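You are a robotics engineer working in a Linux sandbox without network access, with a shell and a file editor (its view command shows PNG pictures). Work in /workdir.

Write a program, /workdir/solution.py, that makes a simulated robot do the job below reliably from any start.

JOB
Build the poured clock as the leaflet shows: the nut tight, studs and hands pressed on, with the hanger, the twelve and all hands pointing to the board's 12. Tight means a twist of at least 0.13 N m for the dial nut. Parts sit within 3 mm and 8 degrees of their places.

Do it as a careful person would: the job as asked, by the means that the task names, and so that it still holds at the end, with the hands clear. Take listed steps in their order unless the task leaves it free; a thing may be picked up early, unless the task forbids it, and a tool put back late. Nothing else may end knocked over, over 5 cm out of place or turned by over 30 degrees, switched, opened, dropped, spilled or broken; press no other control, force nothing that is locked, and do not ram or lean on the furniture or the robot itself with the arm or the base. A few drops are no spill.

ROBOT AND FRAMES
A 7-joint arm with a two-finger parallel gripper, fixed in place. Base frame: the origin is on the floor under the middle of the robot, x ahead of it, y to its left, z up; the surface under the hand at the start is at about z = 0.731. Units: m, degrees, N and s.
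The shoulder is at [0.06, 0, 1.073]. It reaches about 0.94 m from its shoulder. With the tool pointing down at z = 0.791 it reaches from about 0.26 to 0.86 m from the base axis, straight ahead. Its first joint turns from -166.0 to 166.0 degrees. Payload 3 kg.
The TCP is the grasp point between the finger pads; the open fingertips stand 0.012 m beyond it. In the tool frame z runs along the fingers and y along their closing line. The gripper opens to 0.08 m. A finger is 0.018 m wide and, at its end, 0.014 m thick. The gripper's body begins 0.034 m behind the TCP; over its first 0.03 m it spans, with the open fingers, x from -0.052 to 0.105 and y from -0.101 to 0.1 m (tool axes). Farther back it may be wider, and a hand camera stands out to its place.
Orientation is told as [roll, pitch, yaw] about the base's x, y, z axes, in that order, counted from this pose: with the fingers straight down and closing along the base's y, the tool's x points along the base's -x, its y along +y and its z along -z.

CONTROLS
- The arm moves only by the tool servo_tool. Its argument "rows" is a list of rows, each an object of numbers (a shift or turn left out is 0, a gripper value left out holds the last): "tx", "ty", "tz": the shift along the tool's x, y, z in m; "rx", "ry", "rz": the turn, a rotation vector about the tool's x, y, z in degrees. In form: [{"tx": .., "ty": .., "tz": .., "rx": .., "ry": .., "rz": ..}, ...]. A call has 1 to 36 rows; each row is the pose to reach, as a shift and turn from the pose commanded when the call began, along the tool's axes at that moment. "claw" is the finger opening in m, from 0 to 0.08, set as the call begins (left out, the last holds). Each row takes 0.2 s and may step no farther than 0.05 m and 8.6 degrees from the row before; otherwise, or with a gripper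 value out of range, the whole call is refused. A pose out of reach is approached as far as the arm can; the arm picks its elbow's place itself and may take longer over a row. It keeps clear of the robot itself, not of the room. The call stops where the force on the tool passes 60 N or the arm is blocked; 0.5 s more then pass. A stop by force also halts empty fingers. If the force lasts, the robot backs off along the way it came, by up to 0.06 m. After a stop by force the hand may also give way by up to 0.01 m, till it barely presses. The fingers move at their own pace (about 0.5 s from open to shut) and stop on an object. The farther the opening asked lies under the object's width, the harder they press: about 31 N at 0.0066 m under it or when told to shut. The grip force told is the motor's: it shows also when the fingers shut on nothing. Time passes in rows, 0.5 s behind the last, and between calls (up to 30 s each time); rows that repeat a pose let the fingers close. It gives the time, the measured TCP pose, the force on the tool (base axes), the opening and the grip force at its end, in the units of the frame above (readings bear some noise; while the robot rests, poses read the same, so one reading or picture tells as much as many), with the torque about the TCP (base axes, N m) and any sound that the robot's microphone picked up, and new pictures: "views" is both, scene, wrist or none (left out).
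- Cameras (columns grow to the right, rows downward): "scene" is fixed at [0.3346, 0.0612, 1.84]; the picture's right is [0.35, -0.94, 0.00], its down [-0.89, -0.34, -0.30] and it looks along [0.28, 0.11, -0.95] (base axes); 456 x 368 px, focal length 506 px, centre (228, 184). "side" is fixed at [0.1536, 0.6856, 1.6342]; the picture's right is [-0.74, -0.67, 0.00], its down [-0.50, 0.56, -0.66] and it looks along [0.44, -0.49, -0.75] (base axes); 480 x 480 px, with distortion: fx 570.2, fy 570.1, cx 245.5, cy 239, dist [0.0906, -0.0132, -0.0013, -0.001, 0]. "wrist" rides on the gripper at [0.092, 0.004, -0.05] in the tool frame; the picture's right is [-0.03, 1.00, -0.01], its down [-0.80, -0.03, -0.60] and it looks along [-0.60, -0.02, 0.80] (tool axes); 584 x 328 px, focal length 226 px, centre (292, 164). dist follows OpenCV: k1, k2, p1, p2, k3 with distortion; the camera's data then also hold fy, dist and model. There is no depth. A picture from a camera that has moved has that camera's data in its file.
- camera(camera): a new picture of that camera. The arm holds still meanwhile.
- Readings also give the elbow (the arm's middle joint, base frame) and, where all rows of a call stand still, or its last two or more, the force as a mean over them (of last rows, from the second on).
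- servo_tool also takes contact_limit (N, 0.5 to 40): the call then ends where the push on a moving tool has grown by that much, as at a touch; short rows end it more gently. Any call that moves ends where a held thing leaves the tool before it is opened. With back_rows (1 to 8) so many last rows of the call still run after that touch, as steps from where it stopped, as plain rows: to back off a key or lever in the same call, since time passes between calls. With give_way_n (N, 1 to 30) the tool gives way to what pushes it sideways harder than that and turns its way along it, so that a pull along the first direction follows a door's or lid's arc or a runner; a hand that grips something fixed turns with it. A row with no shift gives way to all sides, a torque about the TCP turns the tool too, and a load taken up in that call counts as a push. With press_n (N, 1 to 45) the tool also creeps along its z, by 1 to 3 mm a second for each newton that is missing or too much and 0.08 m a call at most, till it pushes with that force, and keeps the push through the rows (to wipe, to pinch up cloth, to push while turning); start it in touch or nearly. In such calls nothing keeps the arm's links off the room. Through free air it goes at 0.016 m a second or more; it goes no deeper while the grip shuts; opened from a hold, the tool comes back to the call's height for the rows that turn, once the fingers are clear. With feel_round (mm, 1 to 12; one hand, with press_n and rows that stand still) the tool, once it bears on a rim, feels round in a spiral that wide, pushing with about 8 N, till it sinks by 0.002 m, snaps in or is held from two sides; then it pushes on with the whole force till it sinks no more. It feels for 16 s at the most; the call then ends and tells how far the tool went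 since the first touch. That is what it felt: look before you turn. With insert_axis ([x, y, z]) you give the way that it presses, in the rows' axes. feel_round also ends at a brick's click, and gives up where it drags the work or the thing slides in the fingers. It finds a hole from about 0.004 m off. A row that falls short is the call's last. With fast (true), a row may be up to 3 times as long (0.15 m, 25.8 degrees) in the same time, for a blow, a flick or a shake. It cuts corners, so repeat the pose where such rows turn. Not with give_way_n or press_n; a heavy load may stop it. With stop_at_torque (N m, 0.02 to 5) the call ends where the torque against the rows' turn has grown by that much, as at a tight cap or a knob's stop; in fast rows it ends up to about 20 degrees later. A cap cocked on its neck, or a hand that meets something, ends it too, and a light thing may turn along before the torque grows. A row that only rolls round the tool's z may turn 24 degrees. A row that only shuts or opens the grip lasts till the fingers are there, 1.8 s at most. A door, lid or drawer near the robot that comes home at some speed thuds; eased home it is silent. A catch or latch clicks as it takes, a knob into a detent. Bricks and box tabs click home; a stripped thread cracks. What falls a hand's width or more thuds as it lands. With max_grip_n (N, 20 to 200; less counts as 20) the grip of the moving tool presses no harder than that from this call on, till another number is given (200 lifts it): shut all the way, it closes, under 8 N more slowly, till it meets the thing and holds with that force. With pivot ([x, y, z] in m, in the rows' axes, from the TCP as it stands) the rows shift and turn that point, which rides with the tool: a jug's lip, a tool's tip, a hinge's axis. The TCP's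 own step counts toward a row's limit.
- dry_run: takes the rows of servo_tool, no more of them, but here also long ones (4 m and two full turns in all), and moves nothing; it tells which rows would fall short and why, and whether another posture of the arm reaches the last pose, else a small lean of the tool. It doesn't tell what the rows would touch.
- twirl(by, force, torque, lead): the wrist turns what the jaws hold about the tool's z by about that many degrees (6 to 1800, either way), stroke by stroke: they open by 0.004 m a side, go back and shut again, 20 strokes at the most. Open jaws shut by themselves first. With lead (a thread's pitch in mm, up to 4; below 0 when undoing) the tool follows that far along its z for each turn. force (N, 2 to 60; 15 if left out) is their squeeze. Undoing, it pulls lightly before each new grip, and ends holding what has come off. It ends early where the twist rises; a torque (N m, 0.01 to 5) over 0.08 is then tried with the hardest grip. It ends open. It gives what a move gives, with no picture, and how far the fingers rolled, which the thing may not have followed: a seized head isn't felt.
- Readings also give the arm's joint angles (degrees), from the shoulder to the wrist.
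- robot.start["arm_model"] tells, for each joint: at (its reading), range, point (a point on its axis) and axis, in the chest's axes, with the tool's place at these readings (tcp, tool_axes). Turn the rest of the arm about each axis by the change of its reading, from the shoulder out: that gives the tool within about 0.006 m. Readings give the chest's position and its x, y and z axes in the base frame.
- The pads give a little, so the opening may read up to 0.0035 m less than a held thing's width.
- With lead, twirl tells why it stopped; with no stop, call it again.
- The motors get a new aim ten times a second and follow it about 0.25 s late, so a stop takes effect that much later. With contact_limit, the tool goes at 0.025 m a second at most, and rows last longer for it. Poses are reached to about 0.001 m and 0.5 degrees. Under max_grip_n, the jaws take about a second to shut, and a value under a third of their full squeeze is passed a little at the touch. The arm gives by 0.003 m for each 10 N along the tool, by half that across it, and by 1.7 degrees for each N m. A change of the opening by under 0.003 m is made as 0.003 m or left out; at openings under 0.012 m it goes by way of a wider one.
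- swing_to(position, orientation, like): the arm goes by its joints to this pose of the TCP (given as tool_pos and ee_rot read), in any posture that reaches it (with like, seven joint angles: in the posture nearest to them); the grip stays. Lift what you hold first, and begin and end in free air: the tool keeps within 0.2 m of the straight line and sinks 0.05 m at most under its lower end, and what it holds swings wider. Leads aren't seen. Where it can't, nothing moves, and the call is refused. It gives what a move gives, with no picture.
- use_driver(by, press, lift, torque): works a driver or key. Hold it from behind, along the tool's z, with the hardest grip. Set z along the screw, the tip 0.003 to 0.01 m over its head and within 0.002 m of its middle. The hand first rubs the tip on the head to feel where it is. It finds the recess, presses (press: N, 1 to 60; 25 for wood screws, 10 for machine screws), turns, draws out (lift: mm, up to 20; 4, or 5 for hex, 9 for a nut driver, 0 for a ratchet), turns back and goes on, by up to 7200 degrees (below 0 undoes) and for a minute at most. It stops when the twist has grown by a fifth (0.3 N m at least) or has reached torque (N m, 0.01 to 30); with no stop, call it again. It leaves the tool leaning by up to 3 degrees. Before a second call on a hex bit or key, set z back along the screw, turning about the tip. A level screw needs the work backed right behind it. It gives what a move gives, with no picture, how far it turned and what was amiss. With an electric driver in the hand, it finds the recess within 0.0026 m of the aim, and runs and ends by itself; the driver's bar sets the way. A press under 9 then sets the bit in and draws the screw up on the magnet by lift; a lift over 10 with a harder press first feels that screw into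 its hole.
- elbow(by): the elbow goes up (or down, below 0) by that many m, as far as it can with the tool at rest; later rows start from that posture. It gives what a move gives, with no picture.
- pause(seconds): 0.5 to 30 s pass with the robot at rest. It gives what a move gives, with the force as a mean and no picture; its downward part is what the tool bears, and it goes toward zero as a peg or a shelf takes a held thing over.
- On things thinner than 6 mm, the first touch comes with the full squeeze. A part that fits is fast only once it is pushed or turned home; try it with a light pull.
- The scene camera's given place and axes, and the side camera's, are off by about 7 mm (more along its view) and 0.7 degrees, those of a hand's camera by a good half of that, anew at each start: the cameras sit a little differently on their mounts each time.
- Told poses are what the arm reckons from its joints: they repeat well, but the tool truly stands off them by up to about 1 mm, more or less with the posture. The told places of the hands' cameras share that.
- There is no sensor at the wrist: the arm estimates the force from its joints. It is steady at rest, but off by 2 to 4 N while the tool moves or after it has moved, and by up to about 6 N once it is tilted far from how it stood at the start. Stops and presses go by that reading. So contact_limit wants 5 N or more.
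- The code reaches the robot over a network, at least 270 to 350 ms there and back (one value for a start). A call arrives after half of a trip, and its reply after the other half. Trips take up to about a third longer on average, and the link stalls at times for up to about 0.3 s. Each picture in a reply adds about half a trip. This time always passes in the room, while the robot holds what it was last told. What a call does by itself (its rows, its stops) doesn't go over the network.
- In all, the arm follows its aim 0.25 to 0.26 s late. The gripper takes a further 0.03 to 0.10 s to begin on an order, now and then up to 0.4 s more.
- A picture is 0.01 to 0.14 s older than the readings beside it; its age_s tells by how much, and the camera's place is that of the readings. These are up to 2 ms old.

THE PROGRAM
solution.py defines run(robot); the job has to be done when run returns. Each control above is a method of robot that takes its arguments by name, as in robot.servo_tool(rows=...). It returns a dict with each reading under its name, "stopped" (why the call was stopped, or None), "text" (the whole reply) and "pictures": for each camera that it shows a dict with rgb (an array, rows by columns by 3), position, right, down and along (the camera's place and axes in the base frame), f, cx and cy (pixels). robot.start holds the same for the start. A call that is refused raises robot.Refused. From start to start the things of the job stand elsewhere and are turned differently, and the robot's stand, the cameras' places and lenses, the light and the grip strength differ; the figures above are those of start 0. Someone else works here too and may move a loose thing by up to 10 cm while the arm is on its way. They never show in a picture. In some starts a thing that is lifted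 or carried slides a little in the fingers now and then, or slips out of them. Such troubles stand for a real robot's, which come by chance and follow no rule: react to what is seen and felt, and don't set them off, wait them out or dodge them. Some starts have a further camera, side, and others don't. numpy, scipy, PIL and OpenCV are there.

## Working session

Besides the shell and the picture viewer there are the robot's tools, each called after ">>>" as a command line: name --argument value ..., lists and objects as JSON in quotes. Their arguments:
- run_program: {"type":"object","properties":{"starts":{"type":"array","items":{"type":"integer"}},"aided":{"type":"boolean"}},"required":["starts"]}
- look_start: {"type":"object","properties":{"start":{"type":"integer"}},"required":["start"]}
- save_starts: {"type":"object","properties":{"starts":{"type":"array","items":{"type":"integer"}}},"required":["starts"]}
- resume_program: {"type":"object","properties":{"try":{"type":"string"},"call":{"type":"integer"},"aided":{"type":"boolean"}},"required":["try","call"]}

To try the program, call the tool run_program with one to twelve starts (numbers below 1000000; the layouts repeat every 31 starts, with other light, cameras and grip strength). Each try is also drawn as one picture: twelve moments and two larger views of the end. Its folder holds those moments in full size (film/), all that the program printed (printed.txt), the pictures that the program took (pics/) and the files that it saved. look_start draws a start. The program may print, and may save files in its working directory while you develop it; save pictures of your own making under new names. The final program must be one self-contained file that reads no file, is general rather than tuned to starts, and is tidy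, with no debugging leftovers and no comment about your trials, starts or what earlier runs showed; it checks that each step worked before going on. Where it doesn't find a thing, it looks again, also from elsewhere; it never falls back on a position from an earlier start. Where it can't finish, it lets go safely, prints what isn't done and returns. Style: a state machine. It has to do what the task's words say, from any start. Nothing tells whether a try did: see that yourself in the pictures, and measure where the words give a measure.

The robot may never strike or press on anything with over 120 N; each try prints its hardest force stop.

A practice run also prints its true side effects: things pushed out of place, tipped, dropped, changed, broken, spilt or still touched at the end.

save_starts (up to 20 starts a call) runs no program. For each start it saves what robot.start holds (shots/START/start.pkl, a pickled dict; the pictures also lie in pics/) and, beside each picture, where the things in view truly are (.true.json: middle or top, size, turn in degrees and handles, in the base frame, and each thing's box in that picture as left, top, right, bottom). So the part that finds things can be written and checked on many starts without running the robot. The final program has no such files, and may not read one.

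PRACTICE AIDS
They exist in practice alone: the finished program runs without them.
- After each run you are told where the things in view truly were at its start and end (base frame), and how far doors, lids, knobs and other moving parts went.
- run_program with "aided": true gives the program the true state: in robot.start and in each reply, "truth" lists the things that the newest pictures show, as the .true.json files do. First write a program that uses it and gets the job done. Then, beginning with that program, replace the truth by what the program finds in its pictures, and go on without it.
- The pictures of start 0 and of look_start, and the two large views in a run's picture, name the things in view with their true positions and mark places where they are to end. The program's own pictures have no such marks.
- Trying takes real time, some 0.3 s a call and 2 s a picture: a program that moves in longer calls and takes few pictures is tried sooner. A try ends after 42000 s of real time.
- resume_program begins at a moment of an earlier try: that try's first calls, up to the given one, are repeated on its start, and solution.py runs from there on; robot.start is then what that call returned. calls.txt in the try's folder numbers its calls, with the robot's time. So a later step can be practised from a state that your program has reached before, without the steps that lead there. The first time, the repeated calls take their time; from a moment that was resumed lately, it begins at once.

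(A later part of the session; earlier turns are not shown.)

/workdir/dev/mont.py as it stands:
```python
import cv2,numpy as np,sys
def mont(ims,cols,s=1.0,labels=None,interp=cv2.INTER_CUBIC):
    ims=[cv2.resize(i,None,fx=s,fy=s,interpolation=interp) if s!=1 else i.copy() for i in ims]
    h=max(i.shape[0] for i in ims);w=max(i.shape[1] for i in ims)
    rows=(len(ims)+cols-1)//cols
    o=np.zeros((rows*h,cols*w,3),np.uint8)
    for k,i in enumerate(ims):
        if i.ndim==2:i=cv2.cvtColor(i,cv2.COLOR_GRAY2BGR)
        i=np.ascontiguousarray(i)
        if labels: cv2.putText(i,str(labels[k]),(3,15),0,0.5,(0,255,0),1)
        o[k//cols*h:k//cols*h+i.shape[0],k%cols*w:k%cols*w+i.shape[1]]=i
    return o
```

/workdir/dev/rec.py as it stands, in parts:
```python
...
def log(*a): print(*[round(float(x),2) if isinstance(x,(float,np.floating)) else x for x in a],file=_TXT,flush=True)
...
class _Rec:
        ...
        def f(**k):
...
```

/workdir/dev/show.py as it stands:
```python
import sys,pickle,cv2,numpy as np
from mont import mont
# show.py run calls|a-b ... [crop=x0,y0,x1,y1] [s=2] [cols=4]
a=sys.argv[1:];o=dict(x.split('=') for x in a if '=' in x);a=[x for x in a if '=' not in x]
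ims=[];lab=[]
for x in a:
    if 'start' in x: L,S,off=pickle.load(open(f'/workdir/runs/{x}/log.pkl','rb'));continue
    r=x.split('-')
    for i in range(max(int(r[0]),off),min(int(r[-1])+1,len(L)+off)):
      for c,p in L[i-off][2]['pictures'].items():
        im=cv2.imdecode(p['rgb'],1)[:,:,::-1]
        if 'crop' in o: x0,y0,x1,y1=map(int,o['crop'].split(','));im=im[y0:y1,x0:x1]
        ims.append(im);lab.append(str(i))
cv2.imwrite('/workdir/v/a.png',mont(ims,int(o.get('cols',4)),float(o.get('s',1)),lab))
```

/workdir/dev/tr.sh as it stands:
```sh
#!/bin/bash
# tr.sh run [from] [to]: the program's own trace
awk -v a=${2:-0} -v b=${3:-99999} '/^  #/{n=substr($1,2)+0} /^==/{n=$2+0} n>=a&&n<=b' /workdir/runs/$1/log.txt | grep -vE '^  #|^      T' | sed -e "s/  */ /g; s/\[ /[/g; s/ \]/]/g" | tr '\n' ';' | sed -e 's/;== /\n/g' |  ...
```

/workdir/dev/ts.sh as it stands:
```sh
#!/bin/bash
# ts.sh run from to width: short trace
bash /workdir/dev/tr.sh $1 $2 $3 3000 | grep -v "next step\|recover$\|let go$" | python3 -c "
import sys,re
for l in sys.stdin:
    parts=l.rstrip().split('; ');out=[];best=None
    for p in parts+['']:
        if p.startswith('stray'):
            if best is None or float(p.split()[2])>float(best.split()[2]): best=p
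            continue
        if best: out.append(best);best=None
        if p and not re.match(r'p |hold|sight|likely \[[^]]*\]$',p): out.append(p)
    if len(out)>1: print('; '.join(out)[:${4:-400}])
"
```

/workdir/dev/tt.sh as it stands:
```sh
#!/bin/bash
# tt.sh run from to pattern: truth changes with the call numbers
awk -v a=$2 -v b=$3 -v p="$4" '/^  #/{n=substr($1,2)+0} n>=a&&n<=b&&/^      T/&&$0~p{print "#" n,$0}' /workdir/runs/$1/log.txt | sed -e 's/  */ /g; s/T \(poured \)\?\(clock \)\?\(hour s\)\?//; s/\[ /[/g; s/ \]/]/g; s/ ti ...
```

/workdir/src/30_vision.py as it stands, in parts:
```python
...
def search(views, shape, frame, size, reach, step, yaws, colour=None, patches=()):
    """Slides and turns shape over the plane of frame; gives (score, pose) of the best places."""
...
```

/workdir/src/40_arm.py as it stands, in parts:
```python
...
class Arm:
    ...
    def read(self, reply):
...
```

```bash
cd /workdir/dev && python3 - <<'E'
import glob,re,collections
felt=collections.defaultdict(list);n=collections.Counter();chk=collections.defaultdict(list);again=collections.defaultdict(list)
for d in sorted(glob.glob('/workdir/runs/0[2-4]*_start*')):
    r=d.split('/')[-1]
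    if int(r[:3])<27: continue
    try:t=open(d+'/log.txt').read()
    except: continue
    for blk in t.split('\n== ')[1:]:
        head=blk.split('\n')[0];c,rest=head.split(' ',1);name,state=rest.split(' : ');name=name.split(' at')[0]
        if state=='lower':
            n[name]+=1
            if '  felt' in blk: felt[name].append((r,c,re.findall(r'lowered \[[^]]*\] (\S+)',blk)))
        m=re.search(r'  check (\S+) (\S+)',blk)
        if m: chk[name].append((float(m[1]),float(m[2])))
        m=re.search(r'  in hand (\S+) \S+ \S+\n  in hand again (\S+)(.*)',blk)
        if m and r[:3]=='047': again[name].append((r[9:],m[1],m[2],re.sub(' +',' ',m[3])))
for k in n: print(k,n[k],len(felt[k]),felt[k] if k=='stud' else [f[2] for f in felt[k]])
for k in chk: print(k,sorted(chk[k])[:7],sorted(q for s,q in chk[k])[:4])
for k in again: print(k,again[k])
E
cat ../src/40_arm.py ../src/75_nut.py
```

```text
hanger 44 5 [['15.31', '-0.09'], ['11.77', '-0.33'], ['12.16', '-0.44'], ['33.95', '0.05'], ['13.39', '-0.21']]
rubber washer 42 0 []
brass washer 40 1 [['2.89', '0.49']]
dial nut 39 0 []
stud 161 8 [('028_start0', '322', ['5.99', '2.69', '1.79']), ('029_start21', '411', ['2.54', '0.34']), ('037_start8', '440', ['5.7', '0.3']), ('038_start8', '422', ['11.05', '1.35']), ('039_start27', '233', ['4.8', '-0.7']), ('047_start46', '269', ['3.53', '0.03']), ('047_start50', '332', ['14.45', '13.15', '13.05', '7.45']), ('047_start53', '335', ['4.96', '1.96'])]
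hour hand 38 15 [['4.49', '0.69'], ['4.83', '0.23'], ['2.97', '3.07', '2.97', '3.17'], ['3.31', '2.91', '3.01', '2.61'], ['4.78', '2.78', '2.58', '2.28'], ['4.21', '1.41'], ['4.61', '1.31'], ['4.66', '1.36'], ['4.96', '1.66'], ['4.87', '1.47'], ['4.33', '1.13'], ['4.29', '0.99'], ['4.21', '0.41'], ['8.51', '0.61'], ['4.52', '0.52']]
minute hand 34 7 [['4.36', '1.16'], ['4.54', '0.24'], ['4.18', '0.88'], ['4.25', '1.55'], ['4.18', '1.78'], ['4.28', '0.38'], ['2.9', '0.6']]
second hand 34 2 [['2.55', '1.55'], ['4.71', '-1.79']]
hanger [(0.82, 0.85), (0.83, 0.84), (0.84, 0.8), (0.84, 0.8), (0.85, 0.84), (0.85, 0.85), (0.86, 0.8)] [0.8, 0.8, 0.8, 0.81]
rubber washer [(0.13, 0.49), (0.15, 0.56), (0.19, 0.4), (0.31, 0.55), (0.32, 0.34), (0.36, 0.47), (0.42, 0.62)] [0.34, 0.4, 0.47, 0.49]
face [(-0.12, 0.24), (-0.12, 0.26), (-0.12, 0.27), (-0.12, 0.27), (-0.11, 0.21), (0.91, 0.95), (0.93, 0.96)] [0.21, 0.24, 0.26, 0.27]
brass washer [(0.74, 0.82), (0.82, 0.9), (0.83, 0.78), (0.83, 0.81), (0.83, 0.81), (0.86, 0.85), (0.87, 0.74)] [0.71, 0.74, 0.78, 0.78]
dial nut [(0.76, 0.73), (0.78, 0.72), (0.79, 0.82), (0.8, 0.8), (0.81, 0.81), (0.84, 0.71), (0.85, 0.78)] [0.7, 0.71, 0.71, 0.71]
stud [(0.67, 0.76), (0.72, 0.97), (0.74, 0.77), (0.76, 0.71), (0.79, 0.72), (0.8, 0.94), (0.8, 0.94)] [0.57, 0.63, 0.63, 0.63]
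hour hand [(0.13, 0.39), (0.16, 0.43), (0.18, 0.36), (0.89, 0.81), (0.89, 0.86), (0.91, 0.81), (0.91, 0.81)] [0.36, 0.39, 0.43, 0.79]
minute hand [(0.99, 0.84), (1.0, 0.89), (1.0, 0.89), (1.0, 0.94), (1.0, 0.95), (1.01, 0.87), (1.01, 0.89)] [0.78, 0.84, 0.84, 0.86]
second hand [(-0.06, 0.33), (-0.06, 0.35), (-0.05, 0.31), (-0.04, 0.38), (-0.03, 0.37), (0.89, 0.6), (0.9, 0.59)] [0.31, 0.33, 0.35, 0.37]
dial nut [('31', '0.56', '0.57', ' [0.1 0. 0. ] [0. 0. 0.]'), ('40', '0.64', '0.64', ' [ 0.6 -0.3 -0. ] [0. 0. 0.]'), ('42', '0.55', '0.56', ' [-0.5 -0.1 0. ] [0. 0. 0.]'), ('44', '0.6', '0.6', ' [-0.5 0.2 -0. ] [0. 0. 0.]'), ('48', '0.63', '0.67', ' [-0.4 0. 0. ] [0. 0. 0.]'), ('51', '0.55', '0.55', ' [1.6 0.4 0. ] [0. 0. 0.]'), ('53', '0.58', '0.58', ' [-0. 0.1 0. ] [0. 0. 0.]')]
hanger [('36', '0.7', '0.82', ' [ 0.2 0.1 -0.4] [0. 7. 0.3]'), ('42', '0.61', '0.77', ' [ 0. 0.1 -0.4] [-0. 5.2 -0.3]'), ('44', '0.67', '0.83', ' [-0. 0.1 -0.2] [-0. -2.6 0.1]'), ('53', '0.48', '0.8', ' [-0.6 -0. -0.6] [0.2 5.9 0.6]')]
hour hand [('46', '0.52', '0.88', ' [ 2.3 -0.2 1.2] [-1.1 -0.7 8. ]')]
stud [('48', '0.62', '0.62', ' [0.1 0.1 0. ] [0. 0. 0.]'), ('49', '0.69', '0.69', ' [-0.1 0.2 0. ] [0. 0. 0.]')]
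brass washer [('53', '0.67', '0.67', ' [-0.1 0.1 0. ] [0. 0. 0.]')]
second hand [('53', '0.53', '0.92', ' [-0.7 -0.2 -0.4] [ 0.1 1.7 -6.7]')]

# ---------------------------------------------------------------- the arm

FINGERTIP, FINGER_THICKNESS = 12.0, 14.0
SHOULDER_OVER_TABLE = 342.0  # roughly; the calibration measures the true height
WRIST_GIVE = 0.0017  # degrees for each N mm
ROW_KEYS = ("tx", "ty", "tz", "rx", "ry", "rz")


class Arm:
    """Moves the tool and keeps the latest readings. aim is the pose last commanded."""

    def __init__(self, robot):
        self.robot = robot
        self.sounds = ""
        self.false_alarms = 0
        self.read(robot.start)
        self.aim = self.pose
        joints = np.array(robot.start["arm_model"]["point"]) * 1000
        self.shoulder = joints[0] + np.array(robot.start["chest position"]) * 1000
        self.span = length(joints[3] - joints[0]) + length(joints[5] - joints[3])
        self.bracket = self.pose.inverse() @ View(robot.start["pictures"]["wrist"]).told
        self.mount_error = Pose()
        self.grey = np.full(3, 128, np.float32)

    def read(self, reply):
        self.reply = reply
        axes = Rotation.from_euler("xyz", reply["ee_rot"], degrees=True).as_matrix() @ FINGERS_DOWN
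        self.pose = Pose(np.array(reply["tool_pos"]) * 1000, axes)
        self.force = np.array(reply["force"], float)
        self.opening = reply["opening"] * 1000
        short = [f"out of reach in {value}" for key, value in reply.items() if key.startswith("out of reach")]
        self.stopped = reply["stopped"] or "".join(short)
        self.sounds += str(reply.get("heard", ""))

    def look(self):
        """A view of the hand camera. At rest in free air, it also shows whether aim has drifted."""
        view = self.mounted(View(self.robot.camera(camera="wrist")["pictures"]["wrist"]), self.opening)
        if length(view.tool.p - self.aim.p) > 2:
            self.aim = self.aim.shifted(0.8 * (view.tool.p - self.aim.p))
        return view

    def mounted(self, view, opening):
        """Gives a hand camera's view its true camera place, and masks the fingers."""
        view.camera, view.tool = view.told @ self.mount_error, view.told @ self.bracket.inverse()
        view.opening, view.grey = opening, self.grey
        view.open[3:-3, 3:-3] = 1
        for side in (1, -1):
            for section in ([(-1, 11.5), (16, 11.5), (-1, -6.5), (16, -6.5)],
                            [(7, -5), (19, -5), (0, -32), (32, -32)]):
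                view.hide(view.tool([(x, side * (opening / 2 + y), z) for x in (-9.5, 9.5) for y, z in section]))
        return view

    def overreach(self, pose):
        """By how much the wrist would lie beyond the stretched arm; below 0 it is in reach."""
        hub = pose.inverse()(self.shoulder) - [0, 0, -207]
        return np.hypot(length(hub[:2]) - 88, hub[2]) - self.span

    def within_reach(self, pose):
        """The pose, drawn towards the robot if the arm is too short for it."""
        inward = (self.shoulder - pose.p) * [1, 1, 0]
        for share in np.arange(0, 0.5, 0.005):
            if self.overreach(pose.shifted(inward * share)) < -12:
                return pose.shifted(inward * share)
        return pose

    def posture(self, pose):
        """The lean of the fingers as a turn vector, and the heading that the wrist can take."""
        axis = np.cross(-UP, pose.R[:, 2])
        lean = axis * np.degrees(np.arctan2(length(axis), -pose.R[2, 2])) / max(length(axis), 1e-9)
        heading = bearing(-(turn(-lean) @ pose.R)[:, 0])
        middle = bearing(pose.p - self.shoulder) + 45
        return lean, middle + wrap(heading - middle)

    def twist(self, pose):
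        """How far the wrist is turned from the middle of its range."""
        return abs(self.posture(pose)[1] - bearing(pose.p - self.shoulder) - 45)

    def between(self, start, goal, pace):
        (lean0, heading0), (lean1, heading1) = self.posture(start), self.posture(goal)
        angle = np.hypot(length(lean1 - lean0), heading1 - heading0)
        count = int(max(length(goal.p - start.p) / pace, angle / 7.0)) + 1
        return [Pose(start.p + (goal.p - start.p) * t,
                     turn(lean0 + (lean1 - lean0) * t) @ tool_axes(heading0 + (heading1 - heading0) * t))
                for t in np.arange(1, count + 1) / count]

    def rows(self, poses):
        steps = [self.aim.inverse() @ pose for pose in poses]
        return [dict(zip(ROW_KEYS, map(float, [*step.p / 1000, *turn_vector(step.R)]))) for step in steps]

    def follow(self, poses, **options):
        """Runs through the poses, one row each; False if the arm was stopped on the way."""
        lifts = 3
        while poses:
            batch, poses = poses[:21], poses[21:]
            self.read(self.robot.servo_tool(rows=self.rows(batch), **options))
            self.aim = self.pose if self.stopped or "press_n" in options else batch[-1]
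            if not self.stopped:
                continue
            if self.false_alarms and "left the tool" in self.stopped:
                self.false_alarms -= 1
            elif lifts and "robot's body" in self.stopped:
                lifts -= 1
                self.robot.elbow(by=0.06)
            else:
                return False
            rest = batch[int(np.argmin([length(pose.p - self.pose.p) for pose in batch])):]
            poses = self.between(self.pose, rest[0], 20) + rest[1:] + poses
        return True

    def move(self, *goals, pace=45.0, **options):
        poses = []
        for goal in goals:
            poses += self.between(poses[-1] if poses else self.aim, goal, pace)
        return self.follow(poses, **options)

    def go(self, *goals, **options):
        """A move that nothing should stop."""
        if not self.move(*goals, **options):
            raise Trouble(f"a move was {self.stopped}")

    def settle(self, goal, tolerance=0.45):
        """Comes down on a goal in free air, in short steps that take out the arm's lag."""
        lag = np.zeros(3)
        for height in (4.0, 2.0, 0.0):
            self.go(goal.raised(height).shifted(-lag), pace=10)
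            miss = (self.pose.p - goal.p) * [1, 1, 0]
            if length(miss) > tolerance:
                lag += 0.6 * miss

    def sink(self, z, touch=8.0):
        """Straight down to the height z; False if something was touched before."""
        return self.move(self.aim.raised(z - self.aim.p[2]), pace=3, contact_limit=touch)

    def trim(self, z):
        """Takes out what the arm has missed the height z by."""
        for _ in range(2):
            if abs(z - self.pose.p[2]) > 0.7:
                self.follow([self.aim.raised(0.7 * (z - self.pose.p[2]))])

    def push_home(self, most, stride, through=None):
        """Pushes down a stride harder at a time, giving way sideways, until a snap is heard.
        The wrist is turned against its give, so that the push passes through the given point."""
        unloaded, start, axes = self.force, self.pose.p[2], self.aim.R
        lever = np.zeros(3) if through is None else through - self.pose.p
        for _ in range(int(most)):
            load = self.force - unloaded
            trace("p", self.pose.p[2] - start, load)
            if "snap" in self.sounds or load[2] > most or self.pose.p[2] < start - 6:
                break
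            deeper = self.aim.p + [*np.clip(load[:2] / 8, -0.6, 0.6), -stride]
            self.follow([Pose(deeper, turn(np.cross(UP, lever) * load[2] * WRIST_GIVE) @ axes)] * 2)
        self.move(Pose(self.pose.p, axes), pace=8)
        return "snap" in self.sounds

    def jaws(self, opening):
        self.false_alarms = 0
        self.follow([self.aim], claw=float(np.clip(opening, 0, 80)) / 1000)

    def open_wide(self):
        for opening in (30, 55, 80):
            self.jaws(max(opening, self.opening))

    def holds(self, width):
        return -3.5 < self.opening - width < 1.5

    def shut(self, width):
        """Closes hard on a thing, but eases up to it first: jaws that meet it at speed strike a blow."""
        self.jaws(width - 0.3)
        self.jaws(0)

    def pinch(self, width):
        """Closes on a soft or very low thing only until the motor feels it.
        So light a grip is now and then reported as lost while it still holds."""
        for squeeze in np.arange(0.6, 2.3, 0.3):
            self.jaws(width + 4.5)
            self.jaws(width - squeeze)
            if self.stopped or self.reply["grip_force"] > 0.7:
                self.false_alarms = 8
                return
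        raise Trouble("the jaws do not feel it")


# ---------------------------------------------------------------- the nut

STROKE, NIP = 280.0, 90.0
TIGHT = 0.25        # N m: the 0.13 asked for, and room for the noise of the arm's torque reading
NUT_SHORT = 78.4    # the nut's height just before it bears on the washer
OVER_WASHER = 79.6  # the lowest that the fingertips go beside the nut


def turn_nut(bench, angle, tip_z=OVER_WASHER, **options):
    """Grips the nut afresh and turns it clockwise by the angle; False if the twist stopped the stroke."""
    arm, board = bench.arm, bench.board
    first = bearing(board.pose.p - arm.shoulder) + 45 + np.sign(angle) * STROKE / 2

    def tool(turned):
        tip = board.at(0, 0, max(tip_z - max(turned, 0) / 360 * THREAD_PITCH, OVER_WASHER))
        return Pose(tip + UP * FINGERTIP, tool_axes(first - turned))

    arm.jaws(NUT.width + 10)
    if length(arm.aim.p - tool(0).p) > 6:
        bench.travel(tool(0).raised(35))
        arm.settle(tool(0).raised(8))
        arm.sink(tool(0).p[2])
    arm.go(tool(0), tool(0))
    arm.shut(NUT.width * board.size)
    if not arm.holds(NUT.width * board.size):
        raise Trouble("it is not on the thread")
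    return arm.follow([tool(turned) for turned in np.linspace(0, angle, int(abs(angle) / 20.1) + 2)[1:]], **options)
```

```bash
cd /workdir/dev && grep -n "second hand : carry" ../runs/047_start31/log.txt; N=$(grep "second hand : carry" ../runs/047_start31/log.txt | head -1 | cut -d' ' -f2); bash tr.sh 047_start31 $N $((N+40)) 1800; bash tt.sh 047_start31 $N $((N+40)) 'second'; python3 show.py 047_start31 $N-$((N+14)) s=1 cols=3
```

```text
1298:== 572 second hand : carry
1446:== 649 second hand : carry
 hold [0.1 0.4 13.9] -1.3 50.3
572 second hand : carry; TROUBLE carry a move was stopped in row 11: the held thing left the tool; the commanded pose is now the measured one
574 second hand : recover
577 second hand : find; stray -0.07 0.13 [-89.1 368.9 12.3] -2.9 0.46; stray -0.06 0.17 [-90.6 370.3 19.2] -4.37 6.99; stray -0.1 0.11 [-89.8 369.7 20.] -1.1 6.42; stray -0.08 0.14 [-90.3 370.8 16.4] -4.97 16.48; stray -0.12 0.2 [-86.7 361.9 31.6] -177.27 16.38; likely [0. 0. 76.]; likely [-0. 70. 0.] 0.83@-14,96 0.71@-1,98 0.69@-74,109 0.67@-3,87 0.67@-98,115 0.61@11,93 0.61@-28,96 0.60@-88,109; stray 0.84 0.59 [-15.9 97.3 -2.5] 168.71 2.18; stray 0.74 0.61 [-14.9 102.2 0.6] 169.34 2.69; stray 0.52 0.26 [-16.1 97.7 0.6] 171.75 1.04; stray 0.56 0.42 [-14.1 102.3 1.1] 166.26 9.71; stray 0.31 0.17 [-15.2 102. 7.3] 166.15 15.87; stray 0.65 0.56 [-16.1 98.5 0.9] 166.19 3.57; stray 0.77 0.58 [-14.5 102.7 1.1] 172.95 5.66; stray 0.43 0.28 [-15. 105.2 9.3] 166.42 6.05; stray 0.52 0.38 [-13.3 102.9 1.7] 170.22 14.69; stray 0.24 0.44 [-14.2 79.5 -18.8] 157.82 14.43; stray 0.7 0.58 [-72.9 110.1 1.9] -7.47 5.05; stray 0.74 0.56 [-74.9 109.8 -2.3] -8.64 8.22; stray 0.61 0.62 [-74.2 110.2 1.4] -7.44 5.87; stray 0.65 0.47 [-75.2 109.3 -5.1] -8.56 10.47; stray 0.48 0.22 [-74.2 111.3 4.8]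 -9.37 16.8; stray 0.66 0.58 [-15.6 96.5 -1.8] 169.19 0.7; stray 0.78 0.61 [-14.7 102.4 1.] 172.37 4.86; stray 0.46 0.55 [-15.1 104.2 9.3] 165.81 5.39; stray 0.55 0.42 [-14.1 102.4 1.1] 170.19 11.7; stray 0.24 0.44 [-15.8 101.4 -0.2] 160.22 18.2; stray 0.67 0.6 [-73.4 110.2 1.9] -7.82 4.41; stray 0.68 0.41 [-72.1 111.9 2.4] -11.14 8.55; stray 0.62 0.6 [-71.1 109.7 1.6] -7.45 5.21; stray 0.6 0.35 [-72.4 109.7 -1.1] -8.53 12.45; stray 0.48 0.36 [-71.4 109.5 3.4] -9.01 13.32;

#573 second hand [-29.4 351.2 45.2] yaw 1;#574 second hand [-44.6 105.8 1.8] yaw -7 tilt 175;
```

View /workdir/v/a.png

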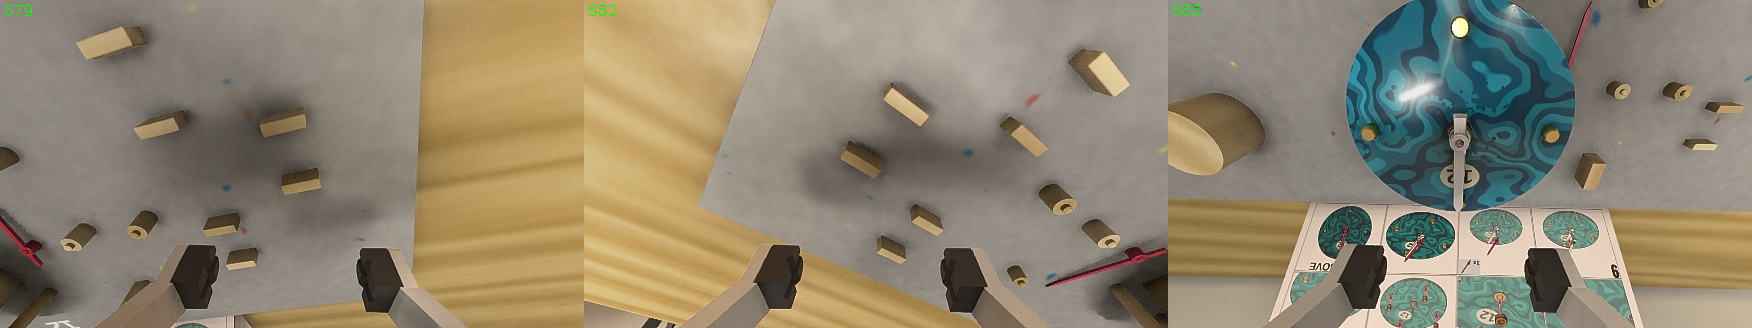

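```bash
cd /workdir/dev && bash ts.sh 047_start31 630 700 300 | cut -c1-330; bash tt.sh 047_start31 630 700 'second'; python3 show.py 047_start31 587-597 s=1.0 cols=3; grep -h "T.*hand.*tilt" ../runs/0[2-4]*/log.txt | awk '{for(i=1;i<=NF;i++) if($i=="tilt" && $(i+1)>30) print}' | sed 's/  */ /g' | cut -c1-90| head -30
```

```text
 stray 0.01 0.23 [45. 196.4 -7.7] -31.45 0.55; stray -0.02 0.22 [45.2 195.5 -8.8] -30.8 5.24; likely [30 270 0] 0.69@12,163 0.53@25,173 0.42@37,176; stray 0.78 0.69 [12.5 168. 1.2] -146.88 5.58
639 second hand : grip; grasp 0 1.5 -20 3 33 -180; before grip 0.91 [0.2 -0.4 -0.1]
649 second hand : carry; in hand 0.87 0.32 -0.35
656 second hand : lower; lowered [0.3 0. 4.7] 4.71 [-1. -0.1 0.4] ; felt [3.3 -6. -1.8] stopped in row 2: it sank and bears again, or is held from two sides; the commanded pose is now the measured one; lowered [3.4 -5.8 -1.8] -1.79 [-1.6 2.4 0.6]
684 second hand : check; check -0.05 0.31 [-0.8 -2. 0.1] -3.28
689 second hand : find; stray -0.06 0.21 [-20.1 160.2 11.2] -127.57 17.14; likely [30 90 0];
#648 second hand [-12.5 150.7 2.9] yaw 33 tilt 174;#650 second hand [-12.5 150.7 28.3] yaw 33 tilt 174;#651 second hand [27. 22.7 125.5] yaw 147 tilt 164;#652 second hand [30.8 -0.3 122.4] yaw 180 tilt 175;#653 second hand [29.9 0.3 122.4] yaw 180 tilt 175;#654 second hand [30.8 -0.3 116.] yaw 180 tilt 175;#655 second hand [30.8 -0.3 113.9] yaw 180 tilt 175;#656 second hand [30.8 -0.3 111.8] yaw 180 tilt 175;#657 second hand [30.8 -0.3 106.5] yaw 180 tilt 175;#658 second hand [30.4 -7.3 100.2] yaw 180 tilt 175;#661 second hand [31.8 -7. 100.2] yaw 180 tilt 175;#664 second hand [32.7 -7.5 99.1] yaw 180 tilt 176;#667 second hand [33.7 -8. 99.1] yaw 180 tilt 176;#672 second hand [33.7 -8. 98.] yaw 180 tilt 176;#673 second hand [32.7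 -7.5 98.] yaw 180 tilt 176;#678 second hand [31.8 -7. 98.] yaw 180 tilt 176;#680 second hand [31.3 -7.9 98.] yaw 180 tilt 176;#682 second hand [31.3 -7.9 99.1] yaw 180 tilt 175;#683 second hand [30.3 -15.9 80.1] yaw 101 tilt 90;
 T minute hand [80.2 92.5 2.7] yaw 155 tilt 177 z [-3.4 7.9]
 T minute hand [79.5 91.7 2.7] yaw 155 tilt 177 z [-3.4 7.9]
 T second hand [-44.6 105.8 1.8] yaw -7 tilt 175 z [-6.6 11.3]
 T second hand [-45.5 106.3 5. ] yaw -7 tilt 180 z [-0.3 9.2]
 T second hand [-12.5 150.7 1.8] yaw 33 tilt 175 z [-6.6 11.3]
 T second hand [-12.5 150.7 2.9] yaw 33 tilt 174 z [-6.6 11.3]
 T second hand [-12.5 150.7 28.3] yaw 33 tilt 174 z [18.7 36.7]
 T second hand [ 27. 22.7 125.5] yaw 147 tilt 164 z [107.6 142.4]
 T second hand [ 30.8 -0.3 122.4] yaw 180 tilt 175 z [112.8 130.8]
 T second hand [ 29.9 0.3 122.4] yaw 180 tilt 175 z [113.9 130.8]
 T second hand [ 30.8 -0.3 116. ] yaw 180 tilt 175 z [106.5 124.5]
 T second hand [ 30.8 -0.3 113.9] yaw 180 tilt 175 z [104.4 122.4]
 T second hand [ 30.8 -0.3 111.8] yaw 180 tilt 175 z [102.3 120.2]
 T second hand [ 30.8 -0.3 106.5] yaw 180 tilt 175 z [ 98. 115.]
 T second hand [ 30.4 -7.3 100.2] yaw 180 tilt 175 z [ 91.7 107.6]
 T second hand [ 31.8 -7. 100.2] yaw 180 tilt 175 z [ 91.7 108.6]
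 T second hand [32.7 -7.5 99.1] yaw 180 tilt 176 z [ 91.7 107.6]
 T second hand [33.7 -8. 99.1] yaw 180 tilt 176 z [ 91.7 106.5]
 T second hand [33.7 -8. 98. ] yaw 180 tilt 176 z [ 91.7 105.4]
 T second hand [32.7 -7.5 98. ] yaw 180 tilt 176 z [ 91.7 105.4]
 T second hand [31.8 -7. 98. ] yaw 180 tilt 176 z [ 91.7 104.4]
 T second hand [31.3 -7.9 98. ] yaw 180 tilt 176 z [ 91.7 104.4]
 T second hand [31.3 -7.9 99.1] yaw 180 tilt 175 z [ 90.6 107.6]
 T second hand [ 30.3 -15.9 80.1] yaw 101 tilt 90 z [71.6 88.5]
```

View /workdir/v/a.png

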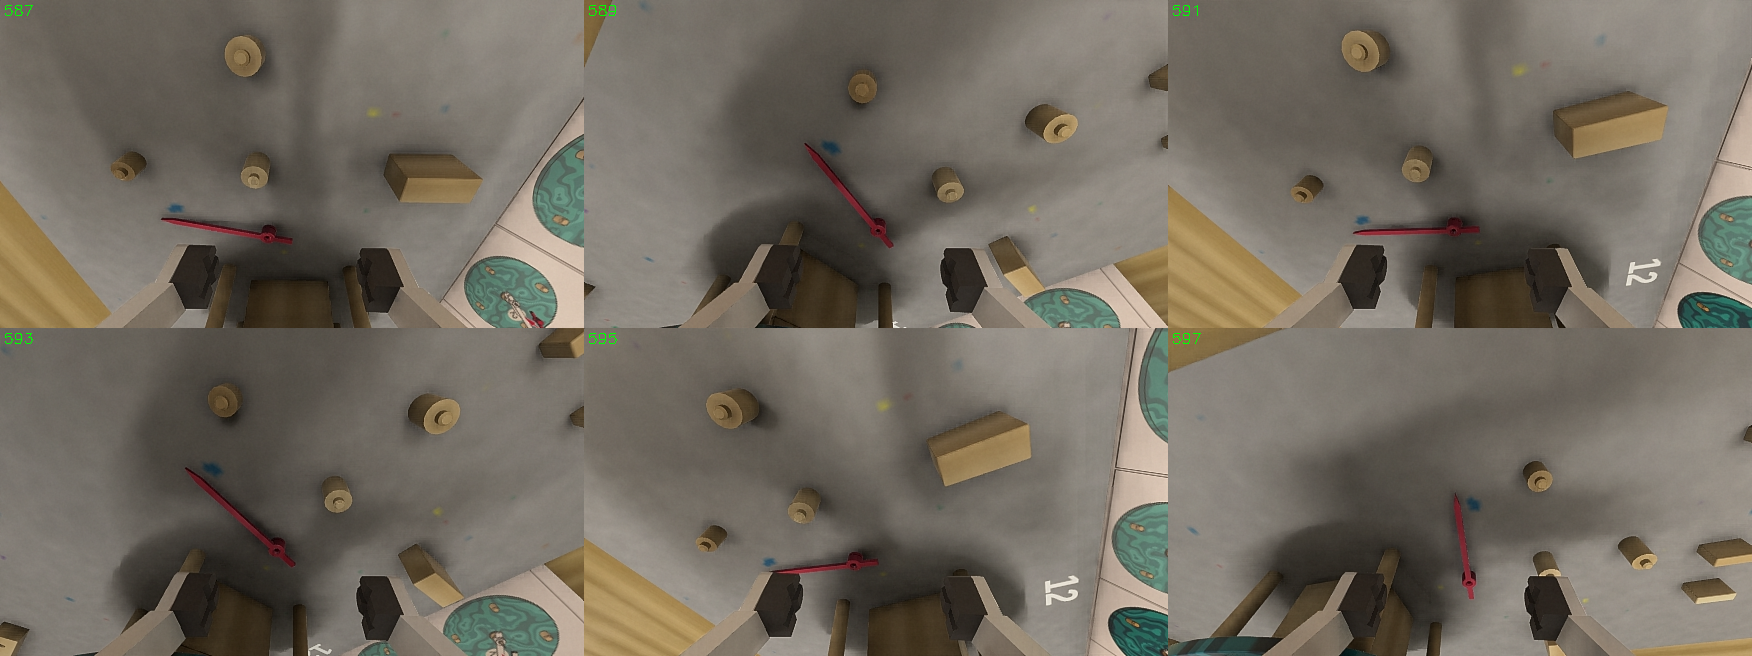

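```bash
cd /workdir && cat src/10_geometry.py src/70_face.py; cat dev/x4.py dev/x6.py; sed -n 1,200p dev/rec.py
```

```text
"""Builds the poured clock on its work board, in the order of the leaflet.

A state machine (see STATES at the end) finds the board, calibrates the hand camera and
then takes each part through find, grip, carry, fit and check. Lengths are in mm and
angles in degrees. The kit's measures are those of its drawing; the size of the kit on
the table is measured and applied as one factor.
"""
from collections import Counter
from contextlib import suppress
from dataclasses import dataclass, replace
from itertools import product

import cv2
import numpy as np
from scipy.spatial.transform import Rotation

UP = np.array([0.0, 0.0, 1.0])
FINGERS_DOWN = np.diag([-1.0, 1.0, -1.0])


class Trouble(Exception):
    """A step cannot be completed."""


# ---------------------------------------------------------------- geometry

def turn(vector):
    return Rotation.from_rotvec(vector, degrees=True).as_matrix()


def turn_z(angle):
    c, s = np.cos(np.radians(angle)), np.sin(np.radians(angle))
    return np.array([[c, -s, 0.0], [s, c, 0.0], [0.0, 0.0, 1.0]])


def turn_vector(matrix):
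    return Rotation.from_matrix(matrix).as_rotvec(degrees=True)


def wrap(angle):
    return (angle + 180.0) % 360.0 - 180.0


def bearing(vector):
    return float(np.degrees(np.arctan2(vector[1], vector[0])))


def length(vector):
    return float(np.linalg.norm(vector))


class Pose:
    """A rigid placement: axes R and origin p."""

    def __init__(self, p=(0, 0, 0), R=None):
        self.p = np.array(p, float)
        self.R = np.eye(3) if R is None else R

    def __matmul__(self, other):
        return Pose(self(other.p), self.R @ other.R)

    def __call__(self, points):
        return np.asarray(points, float) @ self.R.T + self.p

    def inverse(self):
        return Pose(-self.R.T @ self.p, self.R.T)

    def shifted(self, shift):
        return Pose(self.p + shift, self.R)

    def raised(self, height):
        return self.shifted(UP * height)

    def nudged(self, change):
        """Shifted by change[:3] and turned by change[3:6], along its own axes."""
        return self @ Pose(change[:3], turn(change[3:6]))

    @property
    def yaw(self):
        return bearing(self.R[:, 0])

    @property
    def tilt(self):
        return float(np.degrees(np.arccos(np.clip(self.R[2, 2], -1, 1))))


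def tool_axes(heading, lean=0.0):
    """Fingers down, the camera looking along heading; lean swings the fingers that way."""
    return turn_z(heading) @ turn([0, -lean, 0]) @ FINGERS_DOWN


class Board:
    """The work board: origin under the shaft, x towards its 12, drawing measures times size."""

    def __init__(self, pose, size):
        self.pose, self.size = pose, size

    def at(self, x, y, z):
        return self.pose(np.array([x, y, z]) * self.size)

    def place(self, x, y, z, yaw=0.0):
        return Pose(self.at(x, y, z), self.pose.R @ turn_z(yaw))

    def local(self, points):
        return self.pose.inverse()(points) / self.size

    def tool(self, x, y, z, heading=0.0, lean=0.0):
        return Pose(self.at(x, y, z), tool_axes(self.pose.yaw + heading, lean))


# Outlines are arrays of samples: a point and the edge's direction there.

def line(a, b, count):
    a, b = np.array(a, float), np.array(b, float)
    along = (np.arange(count)[:, None] + 0.7) / (count + 0.4)
    return np.c_[a + (b - a) * along, np.tile((b - a) / length(b - a), (count, 1))]


def chain(corners, z, spacing):
    return np.vstack([line([*a, z], [*b, z], max(2, round(length(np.subtract(a, b)) / spacing)))
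                      for a, b in zip(corners, corners[1:])])


def rectangle(x0, x1, y0, y1, z, spacing):
    return chain([(x0, y0), (x1, y0), (x1, y1), (x0, y1), (x0, y0)], z, spacing)


def arc(centre, radius, count, middle=0.0, span=360.0):
    angle = np.radians(middle + span * ((np.arange(count) + 0.5) / count - 0.5))
    c, s, zero = np.cos(angle), np.sin(angle), np.zeros(count)
    return np.c_[np.array(centre) + radius * np.c_[c, s, zero], -s, c, zero]


def flanks(centre, radius, z0, z1, eye, count):
    """The two sides of an upright cylinder as seen from eye."""
    to_eye = eye[:2] - centre
    spread = np.degrees(np.arccos(min(1.0, radius / max(length(to_eye), 1e-6))))
    feet = [centre + radius * turn_z(bearing(to_eye) + side * spread)[:2, 0] for side in (1, -1)]
    return np.vstack([line([*foot, z0], [*foot, z1], count) for foot in feet])


def placed(outline, pose, size=1.0):
    return np.c_[pose(outline[:, :3] * size), outline[:, 3:] @ pose.R.T]


def seen_from(view, shape, pose, size):
    """The edges of shape, standing at pose, that the view's camera sees."""
    return placed(shape(pose.inverse()(view.camera.p) / size), pose, size)



# ---------------------------------------------------------------- the face

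BITE, SHUT_BITE, FACE_TILT = 21.0, 25.0, 18.0  # the face slides deeper in as the jaws shut
FACE_DRAG = 3.0  # the nut drags the face clockwise, so it is set this much ahead


def under_rim(face, radius, heading, pitch, opening, bite=BITE):
    """The tool, pitched down along the heading, with its lower finger under the face's rim."""
    inward = np.cross(turn_z(heading)[:, 1], face.R[:, 2])
    frame = Pose(face.p - inward * radius, turn_z(heading) @ turn([0, pitch, 0]))
    return frame @ Pose([bite - FINGERTIP, 0, opening / 2], tool_axes(0, 90) @ turn_z(-90))


def taking_poses(board, face, heading):
    """The open jaws' way onto the rim of the face as it lies on its stand."""
    at_rim = under_rim(face.raised(-1), FACE_RADIUS * board.size, heading, 26, 80)
    before = at_rim.shifted(-at_rim.R[:, 2] * 30)
    return [before.raised(15), before, at_rim]


def laying_poses(board, heading):
    """The face leaning on the far posts, and the tool as it holds it, has let it down and has left it."""
    seat = board.place(0, 0, POST_TOP, FACE_DRAG)
    radius, along = FACE_RADIUS * board.size, turn_z(heading)[:, 0]
    far_posts = max(along @ (board.at(*post, POST_TOP) - seat.p) for post in POSTS) + 6 * board.size
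    leaning = Pose(seat.p + UP * (1 + far_posts * np.tan(np.radians(FACE_TILT))),
                   turn(turn_z(heading)[:, 1] * FACE_TILT) @ seat.R)
    down = under_rim(seat.raised(-1), radius, heading, 27, 80)
    return leaning, [under_rim(leaning, radius, heading, FACE_TILT, FACE_THICKNESS * board.size, SHUT_BITE),
                     down, down.shifted(-along * 35)]


def face_headings(bench, step, face):
    """The pairs of headings for taking and for laying the face that leave the hand room, best first."""
    board = bench.board

    def free(poses):
        return all(bench.arm.overreach(pose) < -8 and bench.room(pose, 80, step) >= 0 for pose in poses)

    takes = [heading for heading in board.pose.yaw - 51 + np.array(sorted(range(-40, 111, 2), key=abs))
             if free(taking_poses(board, face, heading))]
    lays = [heading for heading in board.pose.yaw - 78 + np.array(sorted(range(-10, 19, 2), key=abs))
            if free(laying_poses(board, heading)[1])]
    if not takes or not lays:
        raise Trouble("there is no room to take it by its rim")
    return [(take, lay) for take in takes[:5] if abs(take - takes[0]) < 10 for lay in lays[:5]]


def twisting_stroke(bench, face, angle):
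    """Poses of the open fingertips on the face's top that turn it about its middle, by up to angle."""
    top, outward, best = face(UP * FACE_THICKNESS * bench.board.size), bearing(face.p - bench.arm.shoulder), []
    for offset, lean in ((0, 0), (0, 12), (0, -20), (8, -28), (15, -34), (22, -40)):

        def tool(heading):
            axes = tool_axes(outward + heading, lean)
            return Pose(top + turn_z(outward + heading)[:, 0] * offset
                        - axes @ [8.5 * np.sign(lean), 0, FINGERTIP], axes)

        spans = [[]]
        for heading in range(-110, 205, 5):
            if bench.allows(tool(heading).raised(2), 80):
                spans[-1].append(heading)
            else:
                spans.append([])
        span = max(spans, key=len)
        if len(span) > 1:
            sweep = min(abs(angle), span[-1] - span[0], 100)
            middle = np.clip(20, span[0] + sweep / 2, span[-1] - sweep / 2)
            stroke = [tool(middle + np.sign(angle) * sweep * t) for t in np.linspace(-0.5, 0.5, int(sweep / 4) + 2)]
            best = max(best, stroke, key=len)
            if sweep >= min(abs(angle), 55):
                break
    if not best:
        raise Trouble("there is no room to turn it")
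    return best


def twist_face(bench, face, angle):
    arm, stroke = bench.arm, twisting_stroke(bench, face, angle)
    bench.travel(stroke[0].raised(35), claw=0.08)
    arm.go(stroke[0].raised(8))
    arm.move(stroke[0].raised(-4), pace=3, contact_limit=9)
    arm.follow([pose.raised(-3.5) for pose in stroke], contact_limit=20)
    arm.go(arm.aim.raised(35))

# artificial drops
_P={'stud':0.3,'other':0.3};_SEED=[0]
_carry=STATES['carry'];_rng=[]
def xcarry(job):
    if not _rng: _rng.append(np.random.default_rng(int(job.board.pose.p[0]*10)+_SEED[0]))
    rng=_rng[0];arm=job.arm
    if job.visits['carry']>1 or rng.random()>_P['stud' if job.step.kind is STUD else 'other']: return _carry(job)
    follow,n=arm.follow,[0]
    def cut(poses,**o):
        n[0]+=1
        if n[0]<2: return follow(poses,**o)
        del arm.follow
        fine=[]
        for p in poses: fine+=arm.between(fine[-1] if fine else arm.aim,p,9)
        k=int((.2+.8*rng.random())*len(fine));follow(fine[:k+1][::-3][::-1] if length(turn_vector(poses[0].R.T@poses[-1].R))<10 else fine[:k+1])
        if job.step.kind is STUD and rng.random()<.7:
            _P['stud']=0;arm.go(arm.aim.raised(max(0,job.board.at(0,0,150)[2]-arm.aim.p[2])))
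            arm.move(arm.within_reach(Pose(arm.aim.p,tool_axes(job.board.pose.yaw+rng.uniform(-60,150),-rng.uniform(15,30)))))
        arm.jaws(job.step.kind.width+3);arm.jaws(0)
        raise Trouble('dropped on purpose')
    arm.follow=cut
    try: return _carry(job)
    finally: vars(arm).pop('follow',None)
STATES['carry']=xcarry

STATES['next step']=lambda job:None

# ---- dev recorder
import pickle as _pk, traceback as _tb
_LOG=[]; _TXT=open('log.txt','w'); _SNAP=[]; _OFF=[0]
def log(*a): print(*[round(float(x),2) if isinstance(x,(float,np.floating)) else x for x in a],file=_TXT,flush=True)
np.set_printoptions(suppress=True,precision=1,linewidth=200)
_B=[];_LAST={}
def _truth(T):
    b=_B[-1];n=0
    for t in T:
        key=t['name']
        if 'centre' not in t: continue
        if key=='hour stud':
            c=np.array(t['centre']);key=None
            if any(k[0]=='S' and length(np.array(v[0])-c)<.0012 for k,v in _LAST.items()): continue
            key='S%d'%len(_LAST)
        v=(t['centre'],t['yaw'],t['tilt'])
        if _LAST.get(key)!=v:
            _LAST[key]=v; log('      T',t['name'],b.local(np.array(t['centre'])*1000).round(1),'yaw %.0f'%wrap(t['yaw']+90-b.pose.yaw),'tilt',t['tilt'],'z',((np.array(t['foot_top_z'])*1000-b.pose.p[2])/b.size).round(1))
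def _loc(o):
    if not _B: return o['tool_pos'],o['ee_rot']
    b=_B[-1];return b.local(np.array(o['tool_pos'])*1000).round(1),np.round(np.array(o['ee_rot'])-[0,0,b.pose.yaw],1)
def _slim(o):
    o=dict(o);o['pictures']={c:{**p,'rgb':cv2.imencode('.png',np.asarray(p['rgb']))[1]} for c,p in (o.get('pictures') or {}).items()};return o
class _Rec:
    def __init__(s,r): s._r=r; s.start=r.start; s.Refused=r.Refused; _LOG.append(('start',{},_slim(r.start)))
    def __getattr__(s,n):
        def f(**k):
            try: o=getattr(s._r,n)(**k)
            except s._r.Refused as e:
                log('REFUSED',n,e); raise
            _LOG.append((n,k,_slim(o)));i=len(_LOG)-1+_OFF[0]
            skip=('stopped','text','clock','tool_pos','ee_rot','force','moment','opening','grip_force','joint angles','elbow',"joints allow a turn about the tool's z of",'chest position','chest axes','truth','pictures','taken','mean force','stops so far')
            ex={a:b for a,b in o.items() if a not in skip and not a.startswith('stopped')}
            kk={a:(len(b) if a=='rows' else (round(b,4) if isinstance(b,float) else b)) for a,b in k.items() if a!='insert_axis'}
            if 'tool_pos' in o: log(f'  #{i} {o["clock"]:.0f}s',n[:5],kk,*_loc(o),'F',o['force'],'o',round(o['opening']*1000,1),o['grip_force'],o['stopped'] or '',ex or '')
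            else: log(f'  #{i}',n,kk,o['text'] if n!='camera' else '')
            if 'truth' in o and _B: _truth(o['truth'])
            return o
        return f
def _enc(x):
    if isinstance(x,Pose): return ('@P',x.p,x.R)
    if isinstance(x,Board): return ('@B',_enc(x.pose),x.size)
    if isinstance(x,Step): return ('@S',LEAFLET.index(x))
    if isinstance(x,View): return None
    if isinstance(x,Counter): return ('@C',dict(x))
    if isinstance(x,dict): return ('@D',[(_enc(k),_enc(v)) for k,v in x.items() if k not in('robot','arm','bench','reply')])
    if isinstance(x,(list,tuple)): return [_enc(v) for v in x]
    return x
def _dec(x):
    if isinstance(x,list): return [_dec(v) for v in x]
    if not isinstance(x,tuple): return x
    return {'@P':lambda:Pose(x[1],x[2]),'@B':lambda:Board(_dec(x[1]),x[2]),'@S':lambda:LEAFLET[x[1]],'@C':lambda:Counter(x[1]),'@D':lambda:{_dec(k):_dec(v) for k,v in x[1]}}[x[0]]()
def trace(*a):
    if not isinstance(a[0],Job): return log(' ',*a)
    job=a[0]
    if job.bench and not _B: _B.append(Board(job.board.pose,job.board.size))
    if len(a)>1:
        i=len(_LOG)-1+_OFF[0];log('==',i,job.step.name if job.to_do else '-',':',a[1])
        if job.bench: _SNAP.append((i,a[1],_enc(vars(job)),_enc(vars(job.arm)),_enc(vars(job.bench))))
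def _restore(job,snap):
    job.bench=Bench.__new__(Bench);job.bench.arm=job.arm
    for o,d in zip((job,job.arm,job.bench),snap[2:]): vars(o).update(_dec(d))
    job.bench.solids={k:[list(s)+[s[5]-k.kind.height-3]*(len(s)==6) for s in v] for k,v in job.bench.solids.items()}
def _resume(job,state):
    if not _RES: return job,state
    _restore(job,_RES[1]);_OFF[0]=_RES[1][0];return job,_RES[1][1]
trace.resume=_resume
_RES=None
_run=run
def run(robot):
    r=_Rec(robot)
    if _RES: r.start={**_RES[0],'pictures':{c:{**p,'rgb':np.zeros((8,8,3),np.uint8)} for c,p in _RES[0]['pictures'].items()}};_LOG[0]=('start',{},_slim(r.start))
    try: _run(r)
    except Exception: log('TROUBLE CRASH',_tb.format_exc()); print(_tb.format_exc()[-600:])
    finally: _pk.dump((_LOG,_SNAP,_OFF[0]),open('log.pkl','wb')); _TXT.close()
```

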